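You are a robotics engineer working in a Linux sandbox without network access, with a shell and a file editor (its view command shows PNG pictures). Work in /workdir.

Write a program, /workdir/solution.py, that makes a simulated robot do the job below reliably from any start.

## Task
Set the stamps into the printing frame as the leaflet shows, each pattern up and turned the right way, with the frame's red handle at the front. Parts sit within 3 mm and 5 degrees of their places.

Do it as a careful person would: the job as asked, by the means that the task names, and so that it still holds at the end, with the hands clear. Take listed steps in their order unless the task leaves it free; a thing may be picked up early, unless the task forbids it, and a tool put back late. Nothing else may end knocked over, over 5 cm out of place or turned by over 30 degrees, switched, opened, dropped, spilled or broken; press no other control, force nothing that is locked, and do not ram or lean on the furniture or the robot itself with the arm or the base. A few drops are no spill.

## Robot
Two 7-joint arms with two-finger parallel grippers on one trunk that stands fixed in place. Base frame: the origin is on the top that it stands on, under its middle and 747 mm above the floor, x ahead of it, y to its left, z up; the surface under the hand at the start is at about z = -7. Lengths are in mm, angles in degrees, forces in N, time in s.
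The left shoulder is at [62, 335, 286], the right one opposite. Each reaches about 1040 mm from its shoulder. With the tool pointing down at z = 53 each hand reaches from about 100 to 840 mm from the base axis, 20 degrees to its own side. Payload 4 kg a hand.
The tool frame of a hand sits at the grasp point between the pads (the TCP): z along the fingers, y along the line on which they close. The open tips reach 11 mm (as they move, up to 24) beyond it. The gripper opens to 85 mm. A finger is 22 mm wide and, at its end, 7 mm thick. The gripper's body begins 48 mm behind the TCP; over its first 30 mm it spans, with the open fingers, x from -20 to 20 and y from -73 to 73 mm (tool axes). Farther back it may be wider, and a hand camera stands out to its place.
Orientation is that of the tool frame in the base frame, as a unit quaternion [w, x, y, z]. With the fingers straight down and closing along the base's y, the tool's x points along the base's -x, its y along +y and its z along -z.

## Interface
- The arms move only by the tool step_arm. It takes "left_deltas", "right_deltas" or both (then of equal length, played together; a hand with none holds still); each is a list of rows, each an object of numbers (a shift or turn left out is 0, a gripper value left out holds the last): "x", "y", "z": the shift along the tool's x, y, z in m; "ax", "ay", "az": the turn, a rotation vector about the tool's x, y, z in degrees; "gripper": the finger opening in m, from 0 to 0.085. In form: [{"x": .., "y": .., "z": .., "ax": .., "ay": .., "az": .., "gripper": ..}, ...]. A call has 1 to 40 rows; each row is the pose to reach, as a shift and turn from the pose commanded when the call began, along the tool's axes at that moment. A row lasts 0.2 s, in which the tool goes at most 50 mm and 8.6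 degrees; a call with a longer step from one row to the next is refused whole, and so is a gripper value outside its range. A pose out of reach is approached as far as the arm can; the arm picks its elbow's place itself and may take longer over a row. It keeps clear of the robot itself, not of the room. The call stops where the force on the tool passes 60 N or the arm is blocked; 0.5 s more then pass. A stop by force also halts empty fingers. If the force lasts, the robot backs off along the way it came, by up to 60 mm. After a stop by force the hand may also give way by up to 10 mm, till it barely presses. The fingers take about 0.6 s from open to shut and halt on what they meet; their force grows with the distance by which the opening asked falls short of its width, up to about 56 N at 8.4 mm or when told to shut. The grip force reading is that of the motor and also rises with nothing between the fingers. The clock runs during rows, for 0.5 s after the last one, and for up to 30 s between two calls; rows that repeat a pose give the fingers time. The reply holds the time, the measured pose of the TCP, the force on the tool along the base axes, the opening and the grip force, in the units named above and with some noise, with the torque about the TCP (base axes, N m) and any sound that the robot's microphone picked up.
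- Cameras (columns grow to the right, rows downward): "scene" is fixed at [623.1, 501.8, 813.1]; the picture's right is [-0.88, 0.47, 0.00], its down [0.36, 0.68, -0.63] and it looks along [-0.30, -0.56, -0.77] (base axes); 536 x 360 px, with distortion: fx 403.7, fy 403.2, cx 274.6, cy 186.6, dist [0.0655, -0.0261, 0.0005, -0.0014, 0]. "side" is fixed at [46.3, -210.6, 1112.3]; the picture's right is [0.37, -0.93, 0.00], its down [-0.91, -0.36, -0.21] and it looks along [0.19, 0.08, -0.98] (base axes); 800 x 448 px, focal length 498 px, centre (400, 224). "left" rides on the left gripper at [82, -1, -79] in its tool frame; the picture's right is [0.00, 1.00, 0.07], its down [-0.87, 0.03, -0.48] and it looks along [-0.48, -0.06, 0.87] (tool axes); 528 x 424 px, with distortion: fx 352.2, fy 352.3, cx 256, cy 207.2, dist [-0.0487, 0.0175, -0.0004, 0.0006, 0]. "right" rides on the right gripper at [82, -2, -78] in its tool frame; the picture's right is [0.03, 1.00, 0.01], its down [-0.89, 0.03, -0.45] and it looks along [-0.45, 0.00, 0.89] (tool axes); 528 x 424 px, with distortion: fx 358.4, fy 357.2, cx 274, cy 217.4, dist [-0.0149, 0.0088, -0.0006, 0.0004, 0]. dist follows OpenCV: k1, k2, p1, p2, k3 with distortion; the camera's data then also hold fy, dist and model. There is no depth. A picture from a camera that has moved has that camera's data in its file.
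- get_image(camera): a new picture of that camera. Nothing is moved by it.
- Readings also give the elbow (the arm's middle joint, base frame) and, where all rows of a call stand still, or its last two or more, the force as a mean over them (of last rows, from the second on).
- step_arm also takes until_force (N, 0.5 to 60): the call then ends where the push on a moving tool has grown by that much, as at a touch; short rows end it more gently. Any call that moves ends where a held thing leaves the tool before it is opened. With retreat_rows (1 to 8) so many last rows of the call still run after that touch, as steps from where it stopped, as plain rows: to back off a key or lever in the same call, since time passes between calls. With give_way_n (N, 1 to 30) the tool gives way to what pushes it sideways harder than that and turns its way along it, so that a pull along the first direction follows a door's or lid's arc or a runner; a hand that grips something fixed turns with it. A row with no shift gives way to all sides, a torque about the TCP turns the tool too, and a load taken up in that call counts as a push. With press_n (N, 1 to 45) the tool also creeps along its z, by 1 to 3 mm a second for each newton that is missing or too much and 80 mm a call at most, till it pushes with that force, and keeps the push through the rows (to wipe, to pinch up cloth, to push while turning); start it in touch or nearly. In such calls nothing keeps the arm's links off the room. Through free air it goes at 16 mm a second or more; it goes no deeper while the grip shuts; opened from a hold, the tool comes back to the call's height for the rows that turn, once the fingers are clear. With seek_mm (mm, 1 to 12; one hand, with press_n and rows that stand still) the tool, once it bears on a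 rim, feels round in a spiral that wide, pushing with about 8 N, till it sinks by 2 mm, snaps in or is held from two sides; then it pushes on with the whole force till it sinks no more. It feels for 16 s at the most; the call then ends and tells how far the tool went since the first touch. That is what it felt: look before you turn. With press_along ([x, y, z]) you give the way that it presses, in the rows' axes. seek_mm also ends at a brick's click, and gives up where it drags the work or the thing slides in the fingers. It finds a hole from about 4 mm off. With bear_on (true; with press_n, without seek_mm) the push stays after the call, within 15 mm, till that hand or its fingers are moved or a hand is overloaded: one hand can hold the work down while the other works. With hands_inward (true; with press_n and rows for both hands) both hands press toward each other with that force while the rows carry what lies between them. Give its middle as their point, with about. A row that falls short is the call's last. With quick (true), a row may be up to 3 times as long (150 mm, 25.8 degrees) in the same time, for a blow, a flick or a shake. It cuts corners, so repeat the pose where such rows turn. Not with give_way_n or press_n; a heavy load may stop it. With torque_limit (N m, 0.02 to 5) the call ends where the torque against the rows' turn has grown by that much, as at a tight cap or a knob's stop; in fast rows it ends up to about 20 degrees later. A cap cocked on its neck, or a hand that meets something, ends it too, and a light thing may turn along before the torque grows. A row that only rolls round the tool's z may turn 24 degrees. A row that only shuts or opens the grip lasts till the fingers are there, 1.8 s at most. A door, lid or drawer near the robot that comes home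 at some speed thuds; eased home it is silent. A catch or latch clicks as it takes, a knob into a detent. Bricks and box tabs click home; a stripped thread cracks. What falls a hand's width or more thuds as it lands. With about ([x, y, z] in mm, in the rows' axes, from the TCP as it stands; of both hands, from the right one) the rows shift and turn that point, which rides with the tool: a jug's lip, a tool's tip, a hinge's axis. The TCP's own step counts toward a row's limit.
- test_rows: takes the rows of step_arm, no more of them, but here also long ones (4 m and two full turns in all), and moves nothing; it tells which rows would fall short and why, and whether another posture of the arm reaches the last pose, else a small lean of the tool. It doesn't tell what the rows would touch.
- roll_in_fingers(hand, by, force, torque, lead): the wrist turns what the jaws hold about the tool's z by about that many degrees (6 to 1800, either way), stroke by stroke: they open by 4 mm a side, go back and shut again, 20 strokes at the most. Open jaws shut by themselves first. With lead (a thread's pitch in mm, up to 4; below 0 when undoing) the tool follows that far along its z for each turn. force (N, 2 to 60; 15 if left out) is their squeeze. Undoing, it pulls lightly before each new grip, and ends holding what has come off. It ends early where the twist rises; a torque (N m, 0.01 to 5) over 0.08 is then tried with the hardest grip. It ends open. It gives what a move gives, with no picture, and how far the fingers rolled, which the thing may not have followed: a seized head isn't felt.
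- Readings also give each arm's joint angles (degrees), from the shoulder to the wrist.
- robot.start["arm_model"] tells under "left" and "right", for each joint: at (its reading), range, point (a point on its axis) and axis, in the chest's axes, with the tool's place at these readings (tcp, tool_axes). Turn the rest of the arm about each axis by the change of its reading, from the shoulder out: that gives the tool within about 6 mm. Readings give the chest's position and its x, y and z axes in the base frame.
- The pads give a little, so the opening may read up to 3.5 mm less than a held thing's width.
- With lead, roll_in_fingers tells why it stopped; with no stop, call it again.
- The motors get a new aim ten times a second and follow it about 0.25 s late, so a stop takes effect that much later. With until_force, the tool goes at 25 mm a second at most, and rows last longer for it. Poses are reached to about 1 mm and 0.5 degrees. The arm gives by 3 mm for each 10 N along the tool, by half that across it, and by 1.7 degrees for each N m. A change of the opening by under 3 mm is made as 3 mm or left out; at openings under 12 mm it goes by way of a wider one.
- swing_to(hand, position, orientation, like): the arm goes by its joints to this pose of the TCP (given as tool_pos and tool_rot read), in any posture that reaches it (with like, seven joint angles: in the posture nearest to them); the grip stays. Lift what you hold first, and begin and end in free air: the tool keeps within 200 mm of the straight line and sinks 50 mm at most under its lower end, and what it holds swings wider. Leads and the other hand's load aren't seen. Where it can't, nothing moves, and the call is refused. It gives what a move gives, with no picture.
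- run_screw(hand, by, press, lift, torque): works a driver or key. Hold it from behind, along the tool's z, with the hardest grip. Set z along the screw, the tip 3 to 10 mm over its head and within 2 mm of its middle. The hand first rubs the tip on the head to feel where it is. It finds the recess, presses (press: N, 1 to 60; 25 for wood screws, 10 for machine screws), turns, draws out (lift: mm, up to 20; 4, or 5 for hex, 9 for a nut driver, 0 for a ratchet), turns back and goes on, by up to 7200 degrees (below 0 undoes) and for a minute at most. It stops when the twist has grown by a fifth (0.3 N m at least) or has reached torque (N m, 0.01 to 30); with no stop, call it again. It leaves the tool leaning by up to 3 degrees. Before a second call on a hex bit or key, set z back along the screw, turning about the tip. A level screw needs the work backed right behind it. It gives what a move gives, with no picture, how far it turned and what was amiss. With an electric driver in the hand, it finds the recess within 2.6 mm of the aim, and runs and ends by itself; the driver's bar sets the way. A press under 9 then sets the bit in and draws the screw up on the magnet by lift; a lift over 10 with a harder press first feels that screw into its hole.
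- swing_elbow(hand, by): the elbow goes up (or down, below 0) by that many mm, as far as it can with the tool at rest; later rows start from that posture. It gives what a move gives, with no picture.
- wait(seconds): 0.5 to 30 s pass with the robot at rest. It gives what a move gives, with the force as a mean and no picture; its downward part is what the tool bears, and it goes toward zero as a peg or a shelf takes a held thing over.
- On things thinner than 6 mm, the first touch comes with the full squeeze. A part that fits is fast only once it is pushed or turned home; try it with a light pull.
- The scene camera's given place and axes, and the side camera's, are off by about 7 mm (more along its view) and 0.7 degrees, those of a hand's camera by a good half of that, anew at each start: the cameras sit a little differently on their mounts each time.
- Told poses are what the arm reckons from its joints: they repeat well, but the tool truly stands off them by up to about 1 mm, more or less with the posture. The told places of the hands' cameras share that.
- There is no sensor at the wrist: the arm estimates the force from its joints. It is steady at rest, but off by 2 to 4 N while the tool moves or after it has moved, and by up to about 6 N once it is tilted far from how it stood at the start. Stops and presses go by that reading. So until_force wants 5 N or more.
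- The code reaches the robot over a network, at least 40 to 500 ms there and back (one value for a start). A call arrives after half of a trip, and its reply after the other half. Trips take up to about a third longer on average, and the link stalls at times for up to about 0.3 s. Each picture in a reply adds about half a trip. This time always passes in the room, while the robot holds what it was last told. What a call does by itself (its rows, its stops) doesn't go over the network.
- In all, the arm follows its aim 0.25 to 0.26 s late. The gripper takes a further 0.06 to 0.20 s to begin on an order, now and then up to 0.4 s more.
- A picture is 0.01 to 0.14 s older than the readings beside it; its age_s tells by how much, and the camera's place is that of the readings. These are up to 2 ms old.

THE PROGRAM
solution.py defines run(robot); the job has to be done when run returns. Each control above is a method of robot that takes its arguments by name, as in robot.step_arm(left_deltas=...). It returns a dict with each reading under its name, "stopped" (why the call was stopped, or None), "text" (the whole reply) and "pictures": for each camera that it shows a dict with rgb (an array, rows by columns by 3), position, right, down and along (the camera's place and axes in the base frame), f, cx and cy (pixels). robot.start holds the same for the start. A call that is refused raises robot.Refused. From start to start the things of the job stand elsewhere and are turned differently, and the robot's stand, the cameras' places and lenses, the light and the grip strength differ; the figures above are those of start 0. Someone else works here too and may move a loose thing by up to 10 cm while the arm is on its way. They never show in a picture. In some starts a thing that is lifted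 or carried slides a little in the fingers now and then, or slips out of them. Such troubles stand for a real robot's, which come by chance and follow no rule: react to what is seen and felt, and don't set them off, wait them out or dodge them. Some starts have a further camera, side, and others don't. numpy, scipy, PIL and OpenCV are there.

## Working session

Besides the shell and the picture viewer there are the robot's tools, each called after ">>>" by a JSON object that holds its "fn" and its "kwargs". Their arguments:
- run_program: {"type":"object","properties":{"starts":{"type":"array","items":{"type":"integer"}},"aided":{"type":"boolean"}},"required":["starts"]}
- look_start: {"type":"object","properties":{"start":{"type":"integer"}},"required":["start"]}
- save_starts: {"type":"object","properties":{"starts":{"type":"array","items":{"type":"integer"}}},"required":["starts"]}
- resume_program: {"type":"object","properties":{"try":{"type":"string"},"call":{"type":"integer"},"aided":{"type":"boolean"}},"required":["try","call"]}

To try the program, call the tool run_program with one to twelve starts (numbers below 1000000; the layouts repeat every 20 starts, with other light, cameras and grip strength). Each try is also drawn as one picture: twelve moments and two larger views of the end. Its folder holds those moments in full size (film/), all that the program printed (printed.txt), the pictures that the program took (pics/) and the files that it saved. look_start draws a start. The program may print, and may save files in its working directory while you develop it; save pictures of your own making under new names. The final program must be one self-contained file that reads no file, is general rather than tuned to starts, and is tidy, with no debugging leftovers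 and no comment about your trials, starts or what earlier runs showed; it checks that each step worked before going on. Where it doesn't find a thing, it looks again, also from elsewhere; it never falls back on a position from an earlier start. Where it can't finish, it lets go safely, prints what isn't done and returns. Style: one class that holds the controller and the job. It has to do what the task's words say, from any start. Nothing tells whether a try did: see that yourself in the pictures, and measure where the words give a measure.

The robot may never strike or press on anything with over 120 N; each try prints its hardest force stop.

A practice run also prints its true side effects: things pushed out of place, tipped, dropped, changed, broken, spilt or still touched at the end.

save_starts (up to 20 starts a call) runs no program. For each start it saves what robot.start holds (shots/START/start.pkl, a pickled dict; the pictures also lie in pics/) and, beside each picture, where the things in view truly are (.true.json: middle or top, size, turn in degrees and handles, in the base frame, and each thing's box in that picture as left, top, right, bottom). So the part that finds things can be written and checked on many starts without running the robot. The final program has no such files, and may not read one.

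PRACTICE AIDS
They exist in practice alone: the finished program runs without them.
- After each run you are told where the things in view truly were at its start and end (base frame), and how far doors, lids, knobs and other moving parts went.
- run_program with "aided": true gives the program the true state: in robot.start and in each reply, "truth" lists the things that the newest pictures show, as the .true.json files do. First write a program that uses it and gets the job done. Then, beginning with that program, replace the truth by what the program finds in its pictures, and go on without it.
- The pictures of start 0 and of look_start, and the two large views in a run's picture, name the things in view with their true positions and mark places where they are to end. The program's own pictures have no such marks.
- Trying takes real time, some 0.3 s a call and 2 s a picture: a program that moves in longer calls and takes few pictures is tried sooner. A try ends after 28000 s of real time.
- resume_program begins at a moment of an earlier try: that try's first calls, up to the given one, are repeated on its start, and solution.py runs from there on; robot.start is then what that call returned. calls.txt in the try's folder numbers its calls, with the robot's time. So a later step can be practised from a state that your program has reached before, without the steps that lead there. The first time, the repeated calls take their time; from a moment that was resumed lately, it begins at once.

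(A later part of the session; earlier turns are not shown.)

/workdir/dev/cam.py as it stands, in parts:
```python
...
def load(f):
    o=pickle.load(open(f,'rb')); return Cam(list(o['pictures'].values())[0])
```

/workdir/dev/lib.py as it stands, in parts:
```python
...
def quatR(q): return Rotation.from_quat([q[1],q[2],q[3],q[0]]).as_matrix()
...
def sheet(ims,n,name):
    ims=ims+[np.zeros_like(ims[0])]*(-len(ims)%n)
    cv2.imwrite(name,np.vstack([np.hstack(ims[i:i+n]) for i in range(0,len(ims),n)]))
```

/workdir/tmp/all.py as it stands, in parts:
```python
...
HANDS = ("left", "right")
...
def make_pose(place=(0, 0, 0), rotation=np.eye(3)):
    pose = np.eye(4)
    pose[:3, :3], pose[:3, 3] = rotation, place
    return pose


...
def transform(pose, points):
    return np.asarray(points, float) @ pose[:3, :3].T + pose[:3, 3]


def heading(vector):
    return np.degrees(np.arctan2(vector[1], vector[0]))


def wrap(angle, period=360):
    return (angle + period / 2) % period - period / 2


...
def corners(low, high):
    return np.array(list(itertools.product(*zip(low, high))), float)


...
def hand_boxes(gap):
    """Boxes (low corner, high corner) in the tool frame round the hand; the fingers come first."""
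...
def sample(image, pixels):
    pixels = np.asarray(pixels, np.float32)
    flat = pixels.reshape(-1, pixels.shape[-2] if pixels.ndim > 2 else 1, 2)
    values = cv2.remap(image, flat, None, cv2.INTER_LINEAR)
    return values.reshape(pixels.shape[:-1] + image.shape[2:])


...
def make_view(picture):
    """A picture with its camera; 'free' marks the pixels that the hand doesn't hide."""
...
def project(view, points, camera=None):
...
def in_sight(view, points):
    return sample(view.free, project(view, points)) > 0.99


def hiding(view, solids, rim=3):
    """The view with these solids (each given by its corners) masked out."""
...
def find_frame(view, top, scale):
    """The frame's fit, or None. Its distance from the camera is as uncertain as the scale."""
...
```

View /workdir/tmp/a.png

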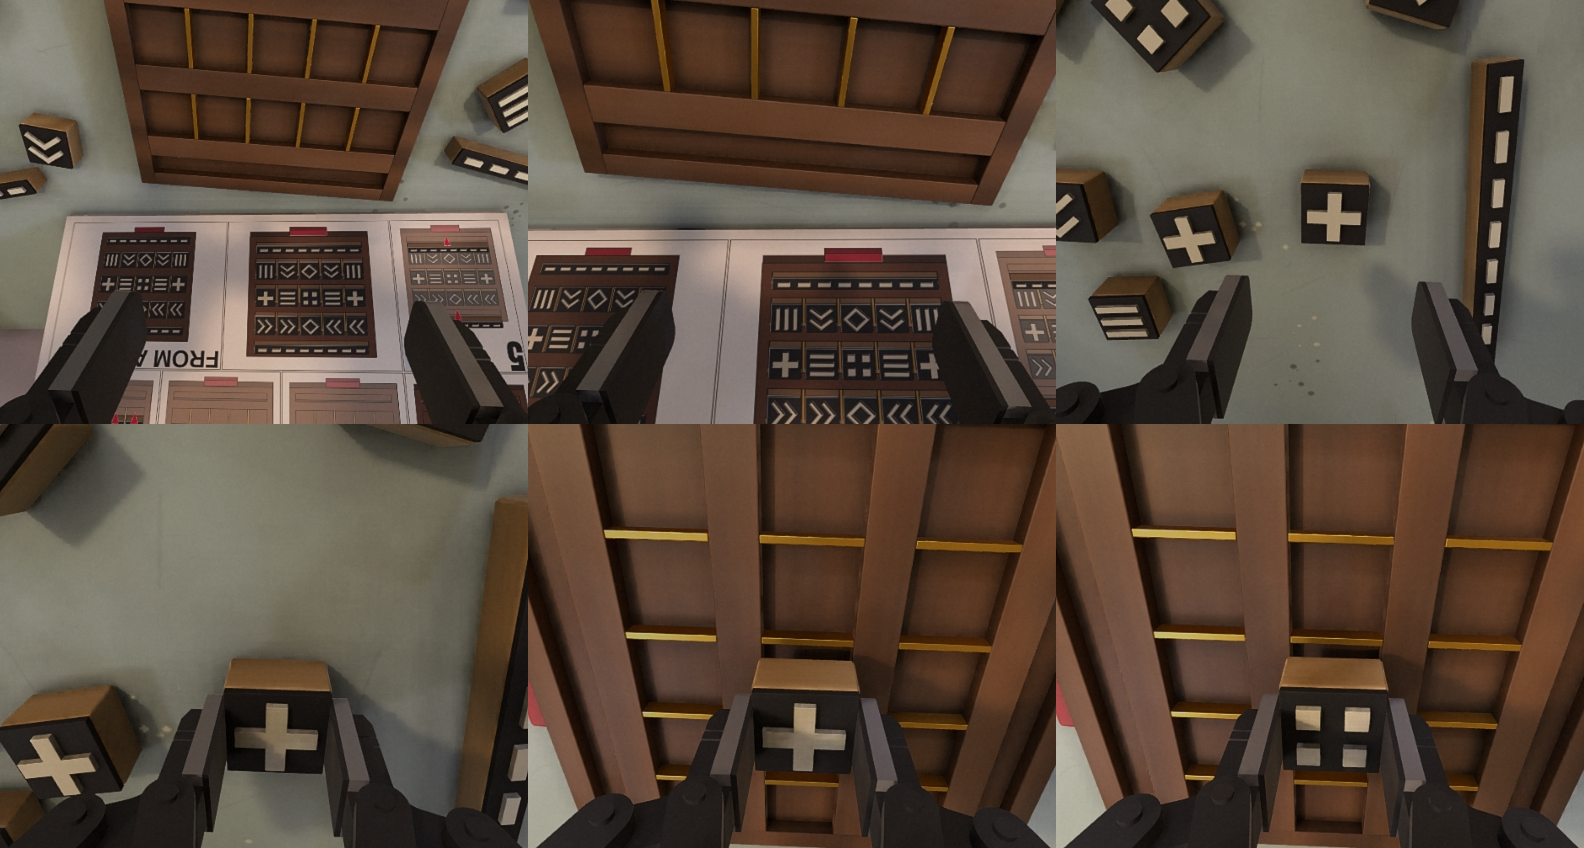

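View /workdir/tmp/b.png

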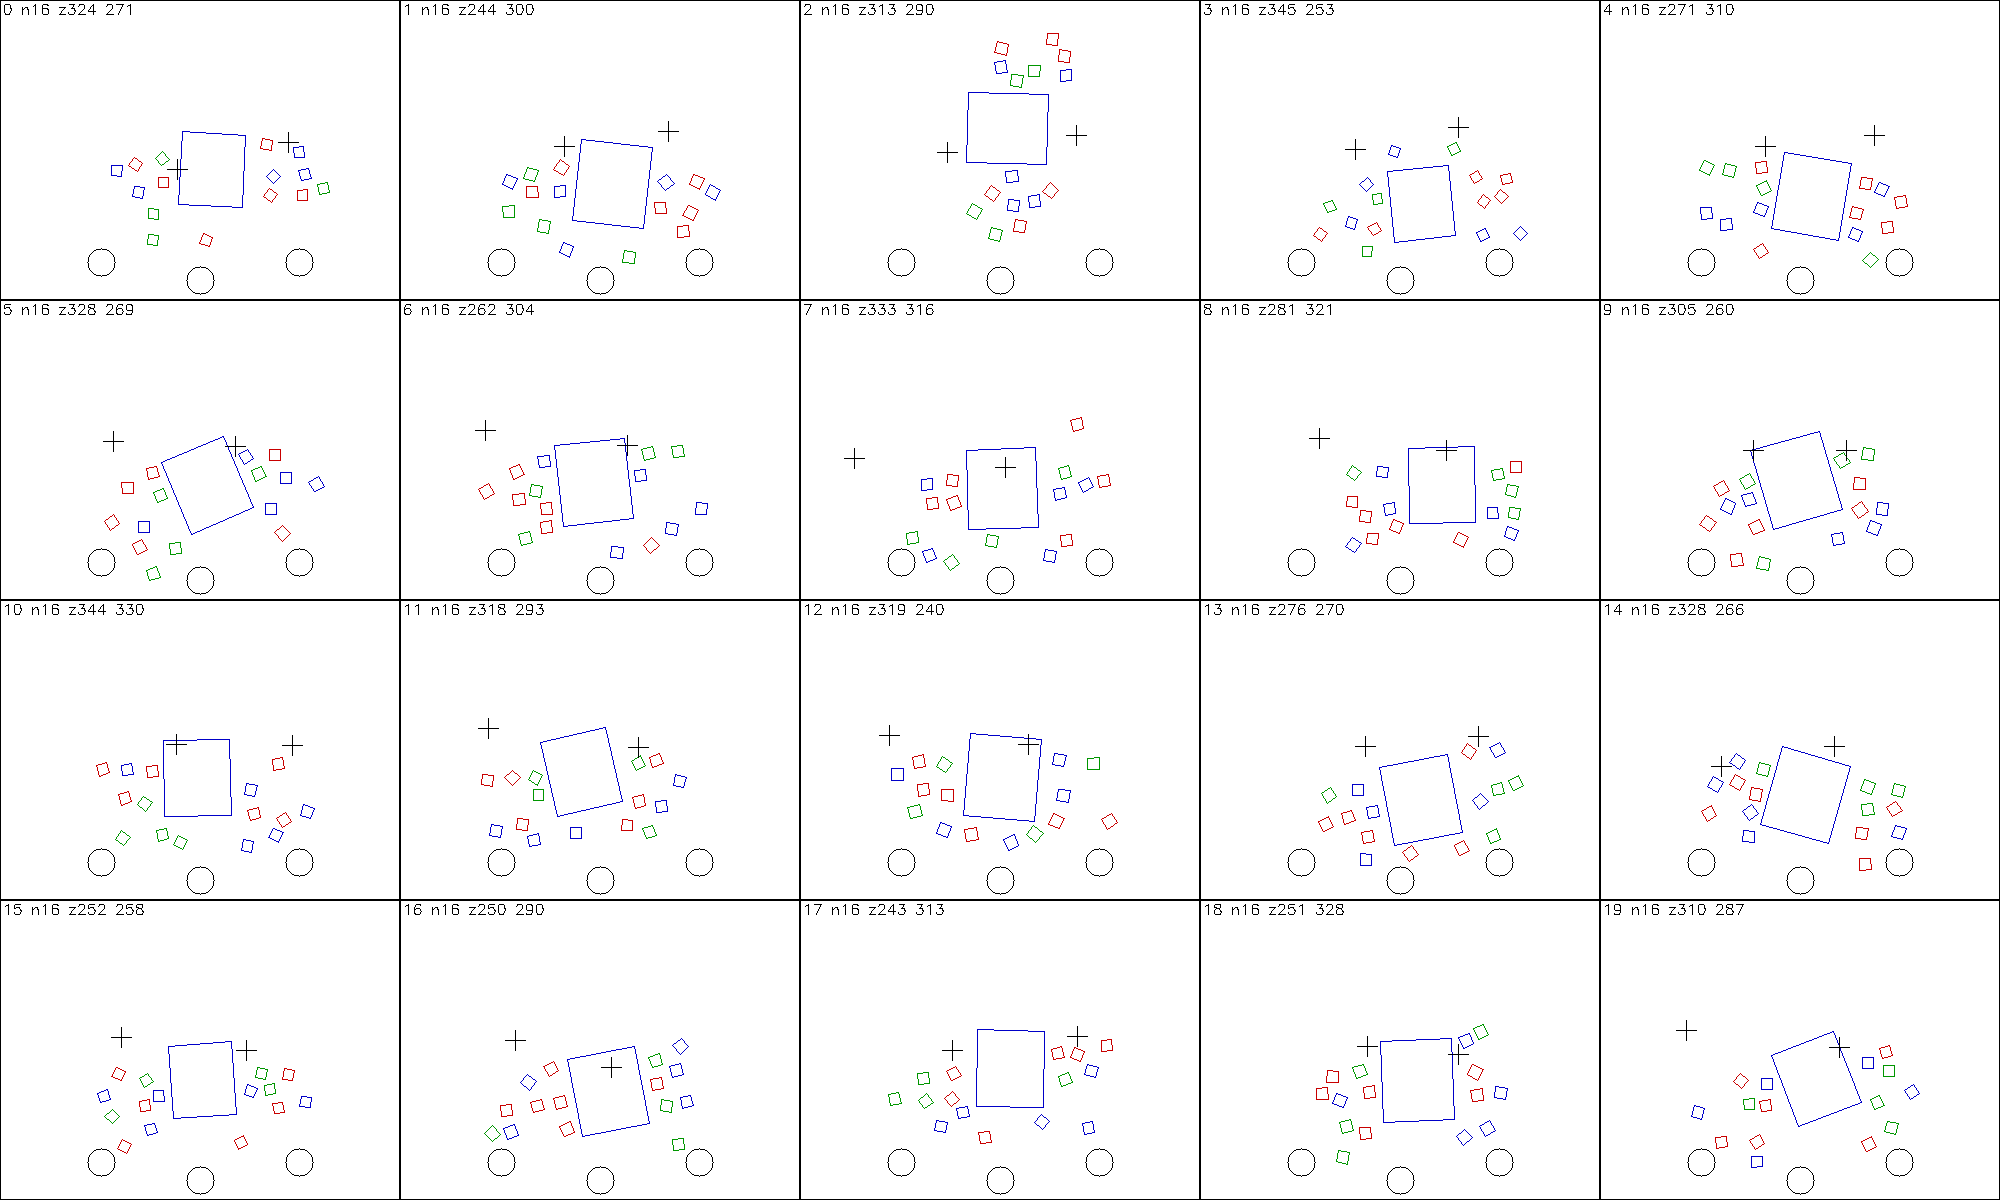

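```bash
cd /workdir && cat > dev/t9.py <<'EOF'
from lib import *
ims=[]
for s in map(int,sys.argv[1:]):
    d=pickle.load(open(f'shots/{s}/start.pkl','rb'))
    for c in ('scene','side','left','right'):
        ims.append(cv2.resize(d['pictures'][c]['rgb'][:,:,::-1],(500,340)) if c in d['pictures'] else np.zeros((340,500,3),np.uint8))
sheet(ims,4,'tmp/a.png')
EOF
python dev/t9.py 2 22 42 62
```

```text
(no output)
```

View /workdir/tmp/a.png

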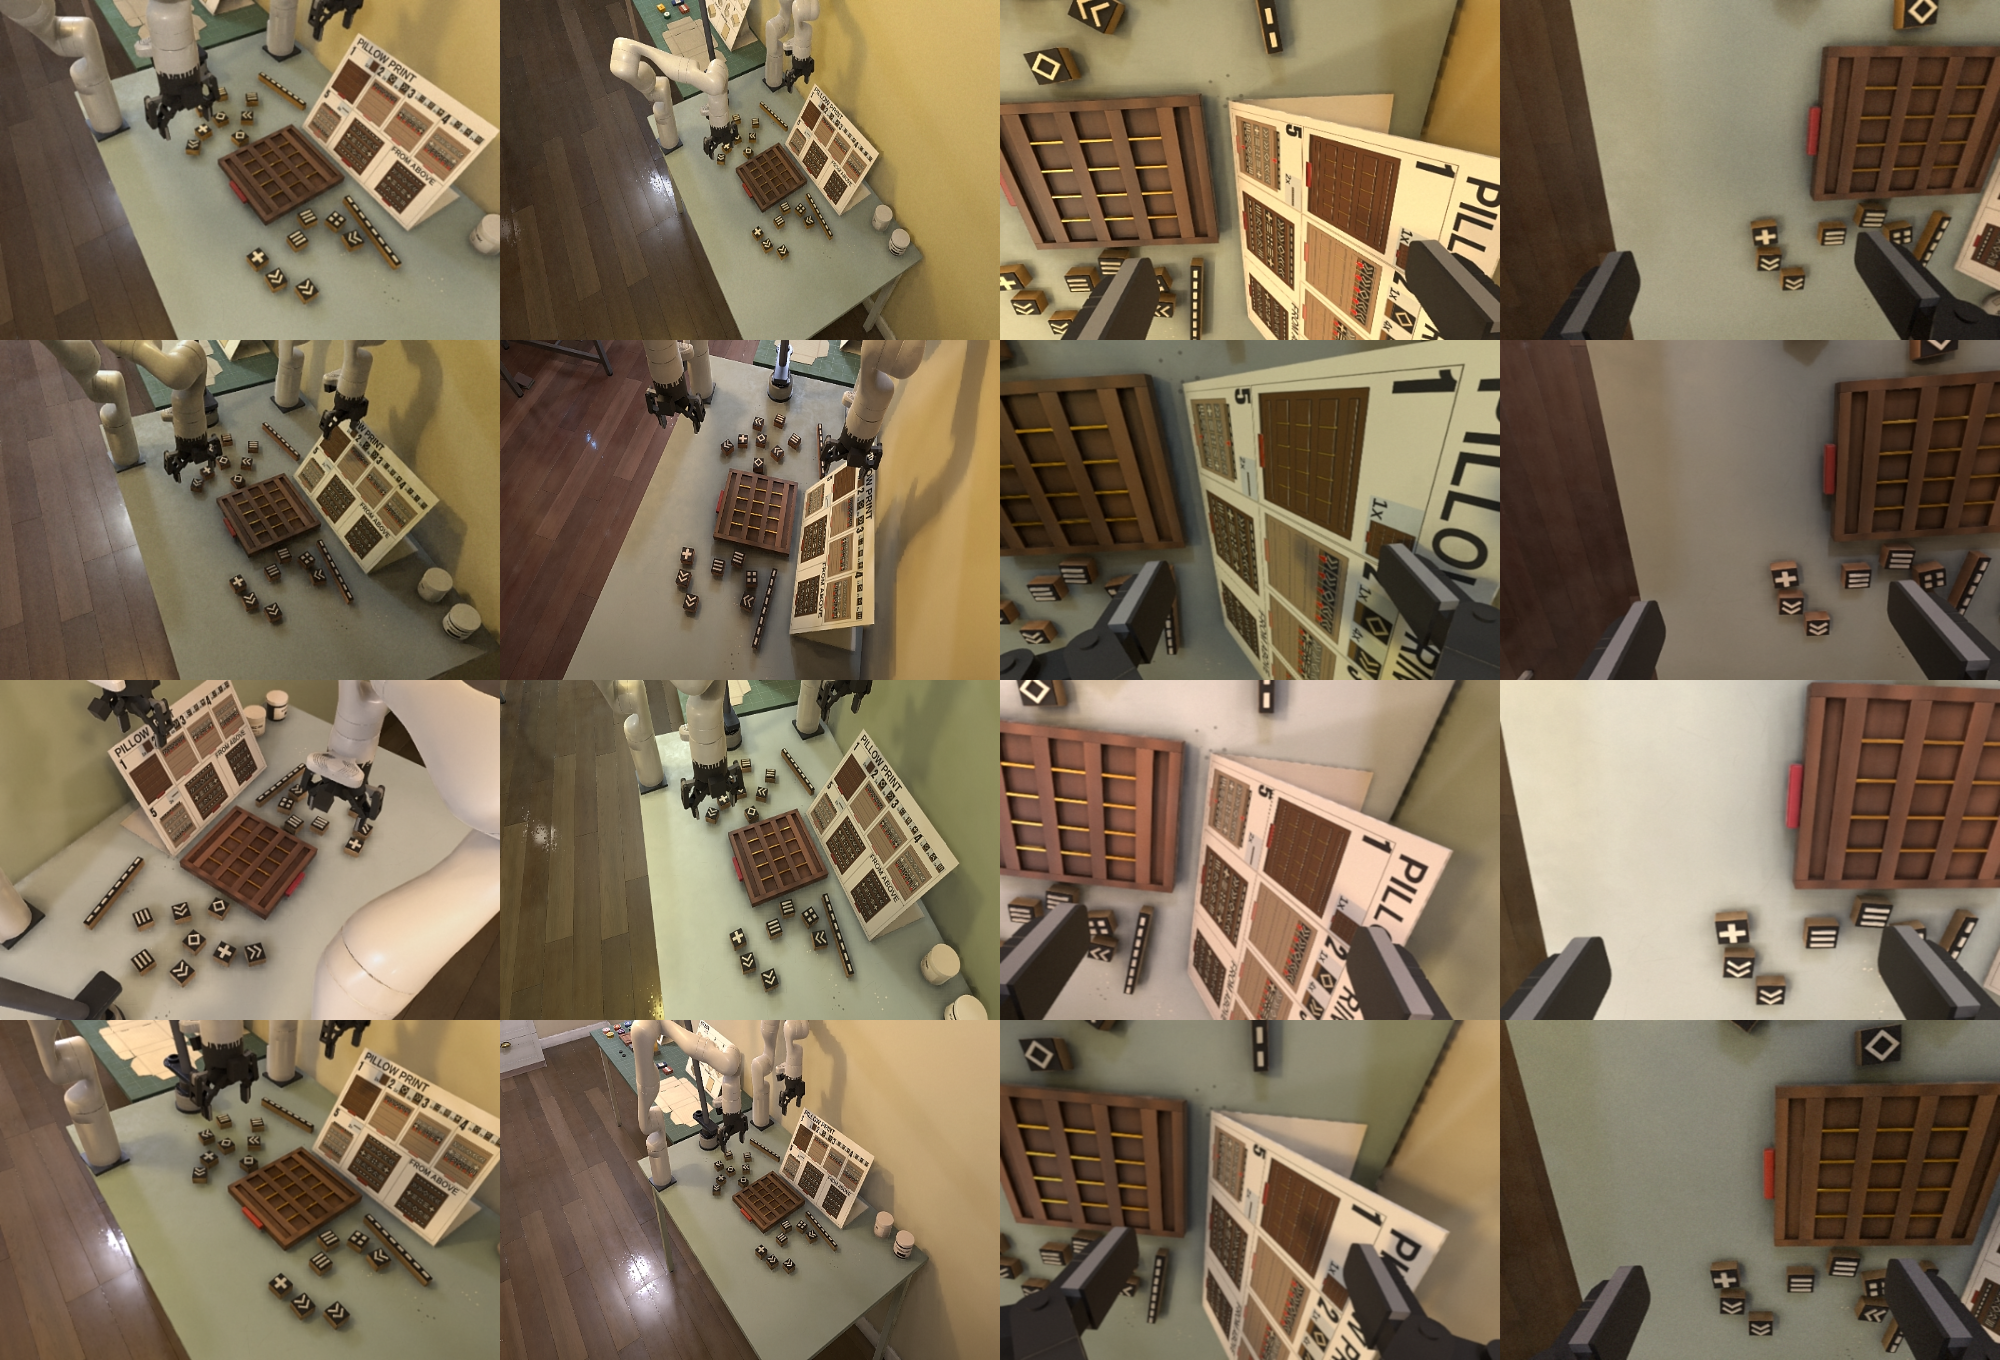

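```bash
cd /workdir && python dev/t8.py | cut -c1-150; cat > dev/t10.py <<'EOF'
from lib import *
import os
for s in sorted(map(int,os.listdir('shots'))):
    d=pickle.load(open(f'shots/{s}/start.pkl','rb'))
    T=[t for f in glob.glob(f'shots/{s}/pics/*.true.json') for t in json.load(open(f))['things'] if 'frame' in t['name']][0]
    out=[]
    for c,p in d['pictures'].items():
        v=make_view(p)
        if c in HANDS:
            tool=make_pose(d[c+'_tool_pos'],quatR(d[c+'_tool_rot'])); v=hiding(v,[transform(tool,corners(*b)) for b in hand_boxes(85)[:6]],8)
        f=find_frame(v,20,1.0)
        out.append(f"{c}:"+("-" if not f else "%.0f/%.0f q%.2f"%(np.linalg.norm(transform(f.pose,[0,-6,0])[:2]-T['centre'][:2]),wrap(heading(f.pose[:,0])-T['yaw']),f.quality)))
    print(s,'%.2f'%(T['size'][0]/222.2),sorted(out),flush=True)
EOF
time python dev/t10.py
```

```text
runs/003_start0/a2.pkl 0.03
runs/003_start0/a3.pkl 0.01
runs/003_start0/a4.pkl 0.04
runs/003_start0/a5.pkl 1.05
0.9840726 [('chevron', 0), ('chevron', 0), ('diamond', 0), ('chevron', 180), ('chevron', 180), ('cross', 0), ('bar', 0), ('dot', 0), ('bar', 0), ('cro
 [[   0.05   -1.      0.  ]
 [   0.5     0.03    0.87]
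 [  -0.87   -0.04    0.5 ]
 [ 787.7  -158.84 -235.93]] [ 414.85 -161.34  256.26]
runs/003_start0/a6.pkl 0.04
runs/006_start0/a06.pkl 0.0
None 0.01
runs/005_start17/a06.pkl 0.05
k 0.4070000000000001 0.8986997604370117
[ 566.6  -160.32   55.94] 73.11934892163393 60.13796972099716
0 0.95 ['left:-', 'right:-', 'scene:26/-0 q0.96', 'side:15/-0 q1.00']
1 1.07 ['left:-', 'right:-', 'scene:29/0 q0.95', 'side:16/-0 q0.99']
2 1.05 ['left:128/-180 q0.52', 'right:16/-0 q0.93', 'scene:20/-1 q0.95', 'side:50/-0 q0.97']
3 0.92 ['left:-', 'right:-', 'scene:-', 'side:76/-0 q0.99']
4 1.02 ['left:-', 'right:-', 'scene:6/0 q0.94', 'side:-']
5 1.01 ['left:-', 'right:-', 'scene:11/-0 q0.96', 'side:4/-1 q0.98']
6 1.06 ['left:-', 'right:-', 'scene:80/1 q0.76', 'side:-']
7 1.04 ['left:-', 'right:-', 'scene:-', 'side:19/-0 q0.99']
8 0.99 ['left:-', 'right:-', 'scene:12/-0 q0.99', 'side:14/-0 q0.96']
9 1.08 ['left:-', 'right:-', 'scene:40/-1 q0.97', 'side:-']
10 0.99 ['left:-', 'right:-', 'scene:14/0 q0.98', 'side:9/0 q0.98']
11 1.01 ['left:-', 'right:-', 'scene:-', 'side:5/0 q1.00']
12 1.08 ['left:-', 'right:-', 'scene:-', 'side:-']
13 1.04 ['left:-', 'right:-', 'scene:2/0 q0.98', 'side:51/-0 q0.96']
14 1.06 ['left:-', 'right:-', 'scene:62/-0 q0.91', 'side:22/-0 q0.97']
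15 0.95 ['left:-', 'right:-', 'scene:55/-1 q0.94', 'side:150/-0 q0.63']
16 1.03 ['left:-', 'right:-', 'scene:24/0 q0.96', 'side:-']
17 1.00 ['left:510/9 q0.59', 'right:-', 'scene:-', 'side:6/0 q1.00']
18 1.06 ['left:-', 'right:-', 'scene:-', 'side:-']
19 1.01 ['left:-', 'right:-', 'scene:12/0 q0.99', 'side:5/-0 q0.98']
20 0.95 ['left:-', 'right:-', 'scene:22/1 q0.84', 'side:35/-1 q0.98']
21 1.07 ['left:-', 'right:-', 'scene:43/0 q0.97', 'side:-']
22 1.05 ['left:-', 'right:13/0 q0.90', 'scene:38/-0 q0.93', 'side:31/-0 q0.97']
42 1.05 ['left:-', 'right:11/-0 q0.91', 'scene:22/-0 q0.98', 'side:22/0 q0.99']
62 1.05 ['left:-', 'right:7/-0 q0.93', 'scene:-', 'side:-']
1003 0.92 ['left:-', 'right:-', 'scene:59/-0 q0.99', 'side:66/-0 q0.96']
5004 1.02 ['left:-', 'right:-', 'scene:6/1 q0.98', 'side:13/0 q0.99']
77777 1.00 ['left:-', 'right:-', 'scene:11/1 q0.90', 'side:5/0 q0.95']
123456 1.03 ['left:-', 'right:-', 'scene:30/0 q0.94', 'side:57/0 q0.78']
999998 1.06 ['left:-', 'right:-', 'scene:-', 'side:-']
real	1m26.529s
user	2m24.744s
sys	0m6.744s
```

View /workdir/tmp/a.png

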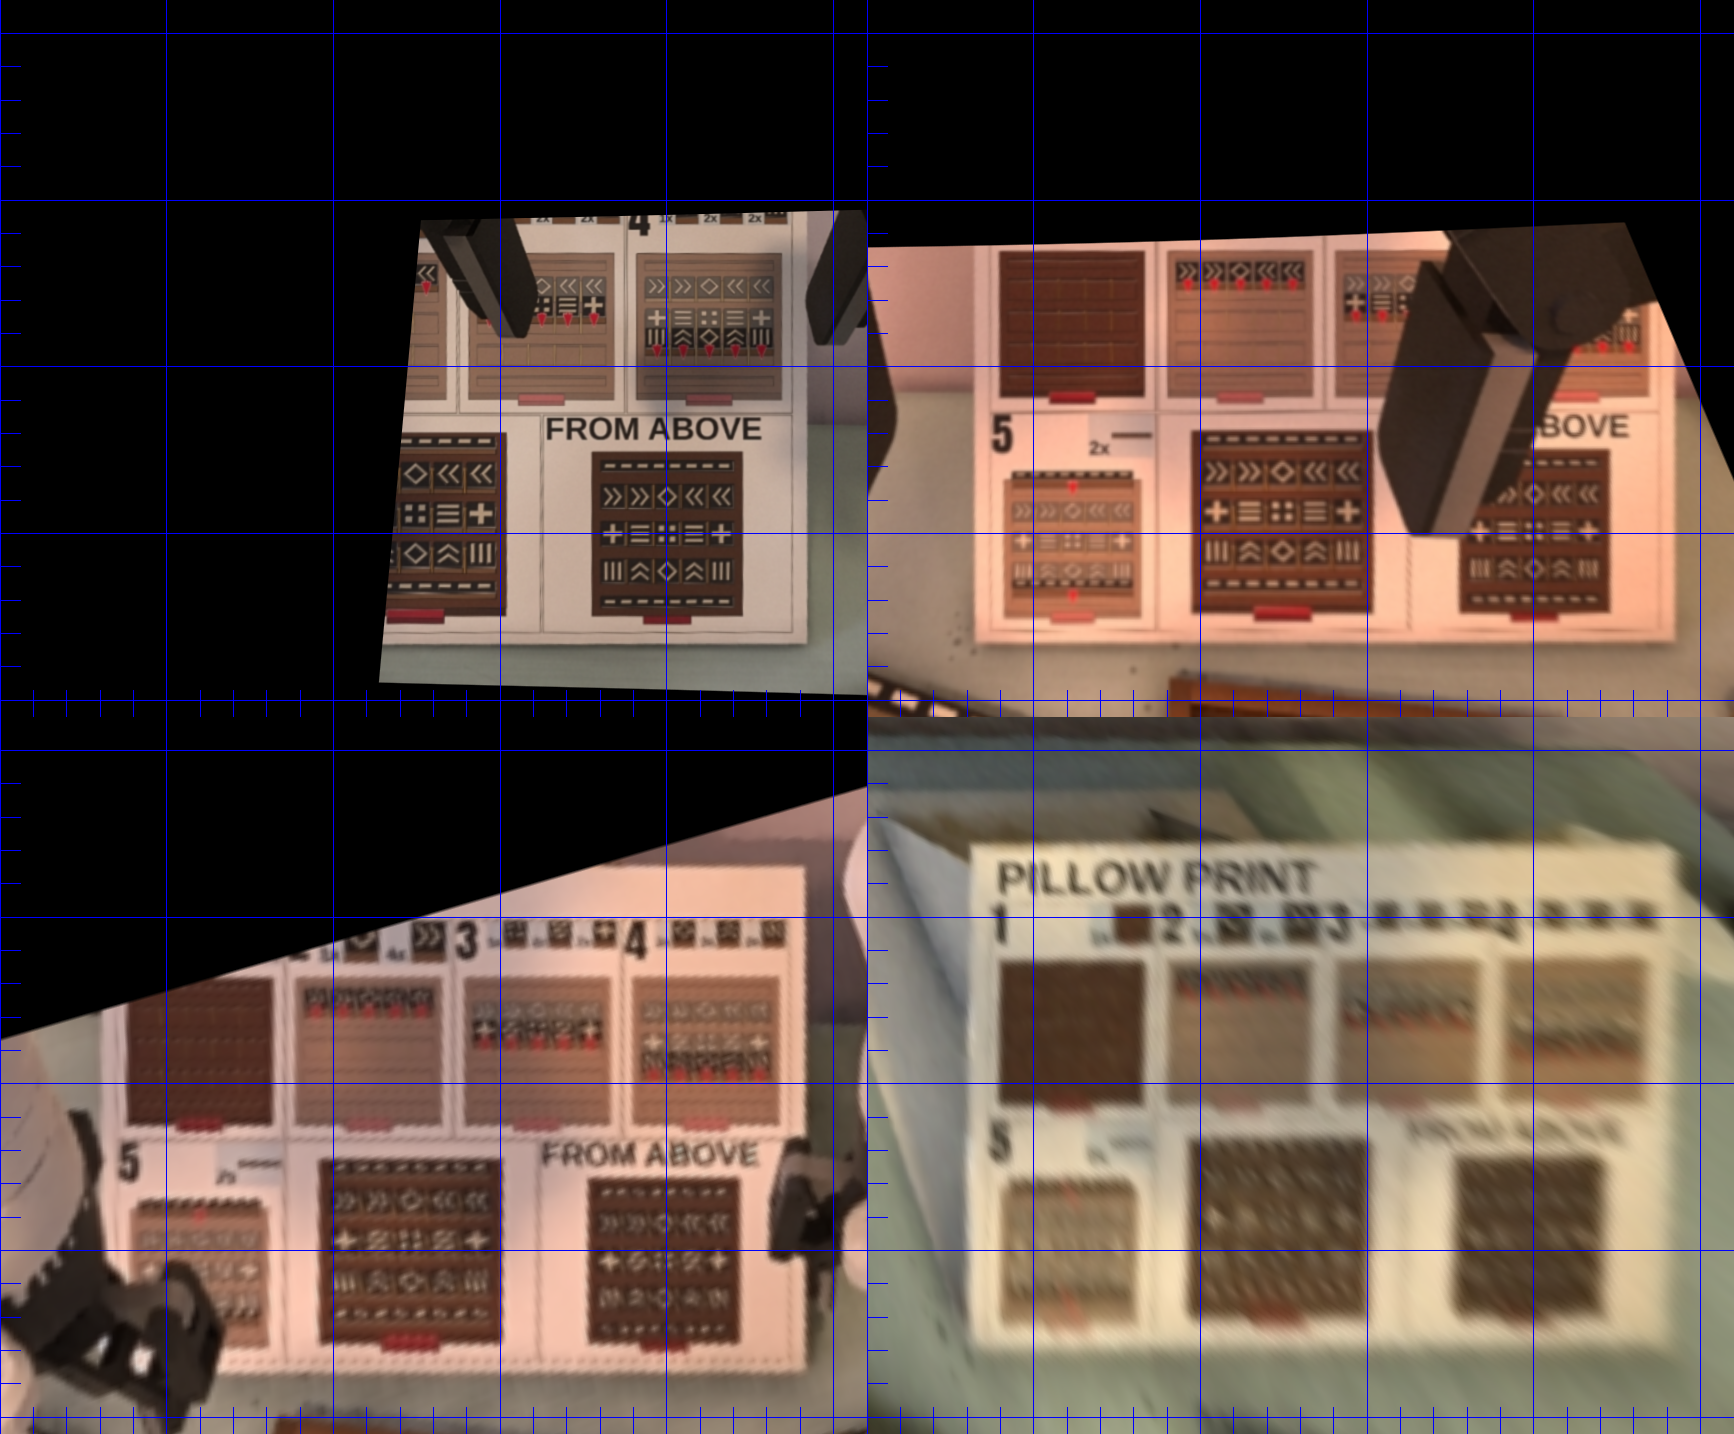

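```bash
cd /workdir && cat > dev/t9.py <<'EOF'
from lib import *
ims=[]
for s in range(20):
    acc=np.zeros((330,450,3),np.float32)
    X=np.zeros((330,450,3)); X[...,0]=(1050-np.arange(330)*4)[:,None]; X[...,1]=900-np.arange(450)*4; X[...,2]=-5
    d=pickle.load(open(f'shots/{s}/start.pkl','rb'))
    for c in ('scene','side'):
        if c in d['pictures']:
            v=make_view(d['pictures'][c]); m=in_sight(v,X); acc[m]=sample(v.rgb,project(v,X))[m]
    im=acc[:,:,::-1].astype(np.uint8).copy()
    for y in (-610,610): cv2.circle(im,((900-y)//4,(1050-60)//4),28,(0,0,255),1)
    for x in (500,600,700): cv2.line(im,(0,(1050-x)//4),(450,(1050-x)//4),(255,0,0),1)
    cv2.putText(im,str(s),(2,14),0,.5,(0,255,255)); ims.append(im)
sheet(ims,4,'tmp/a.png')
EOF
python dev/t9.py
```

```text
(no output)
```

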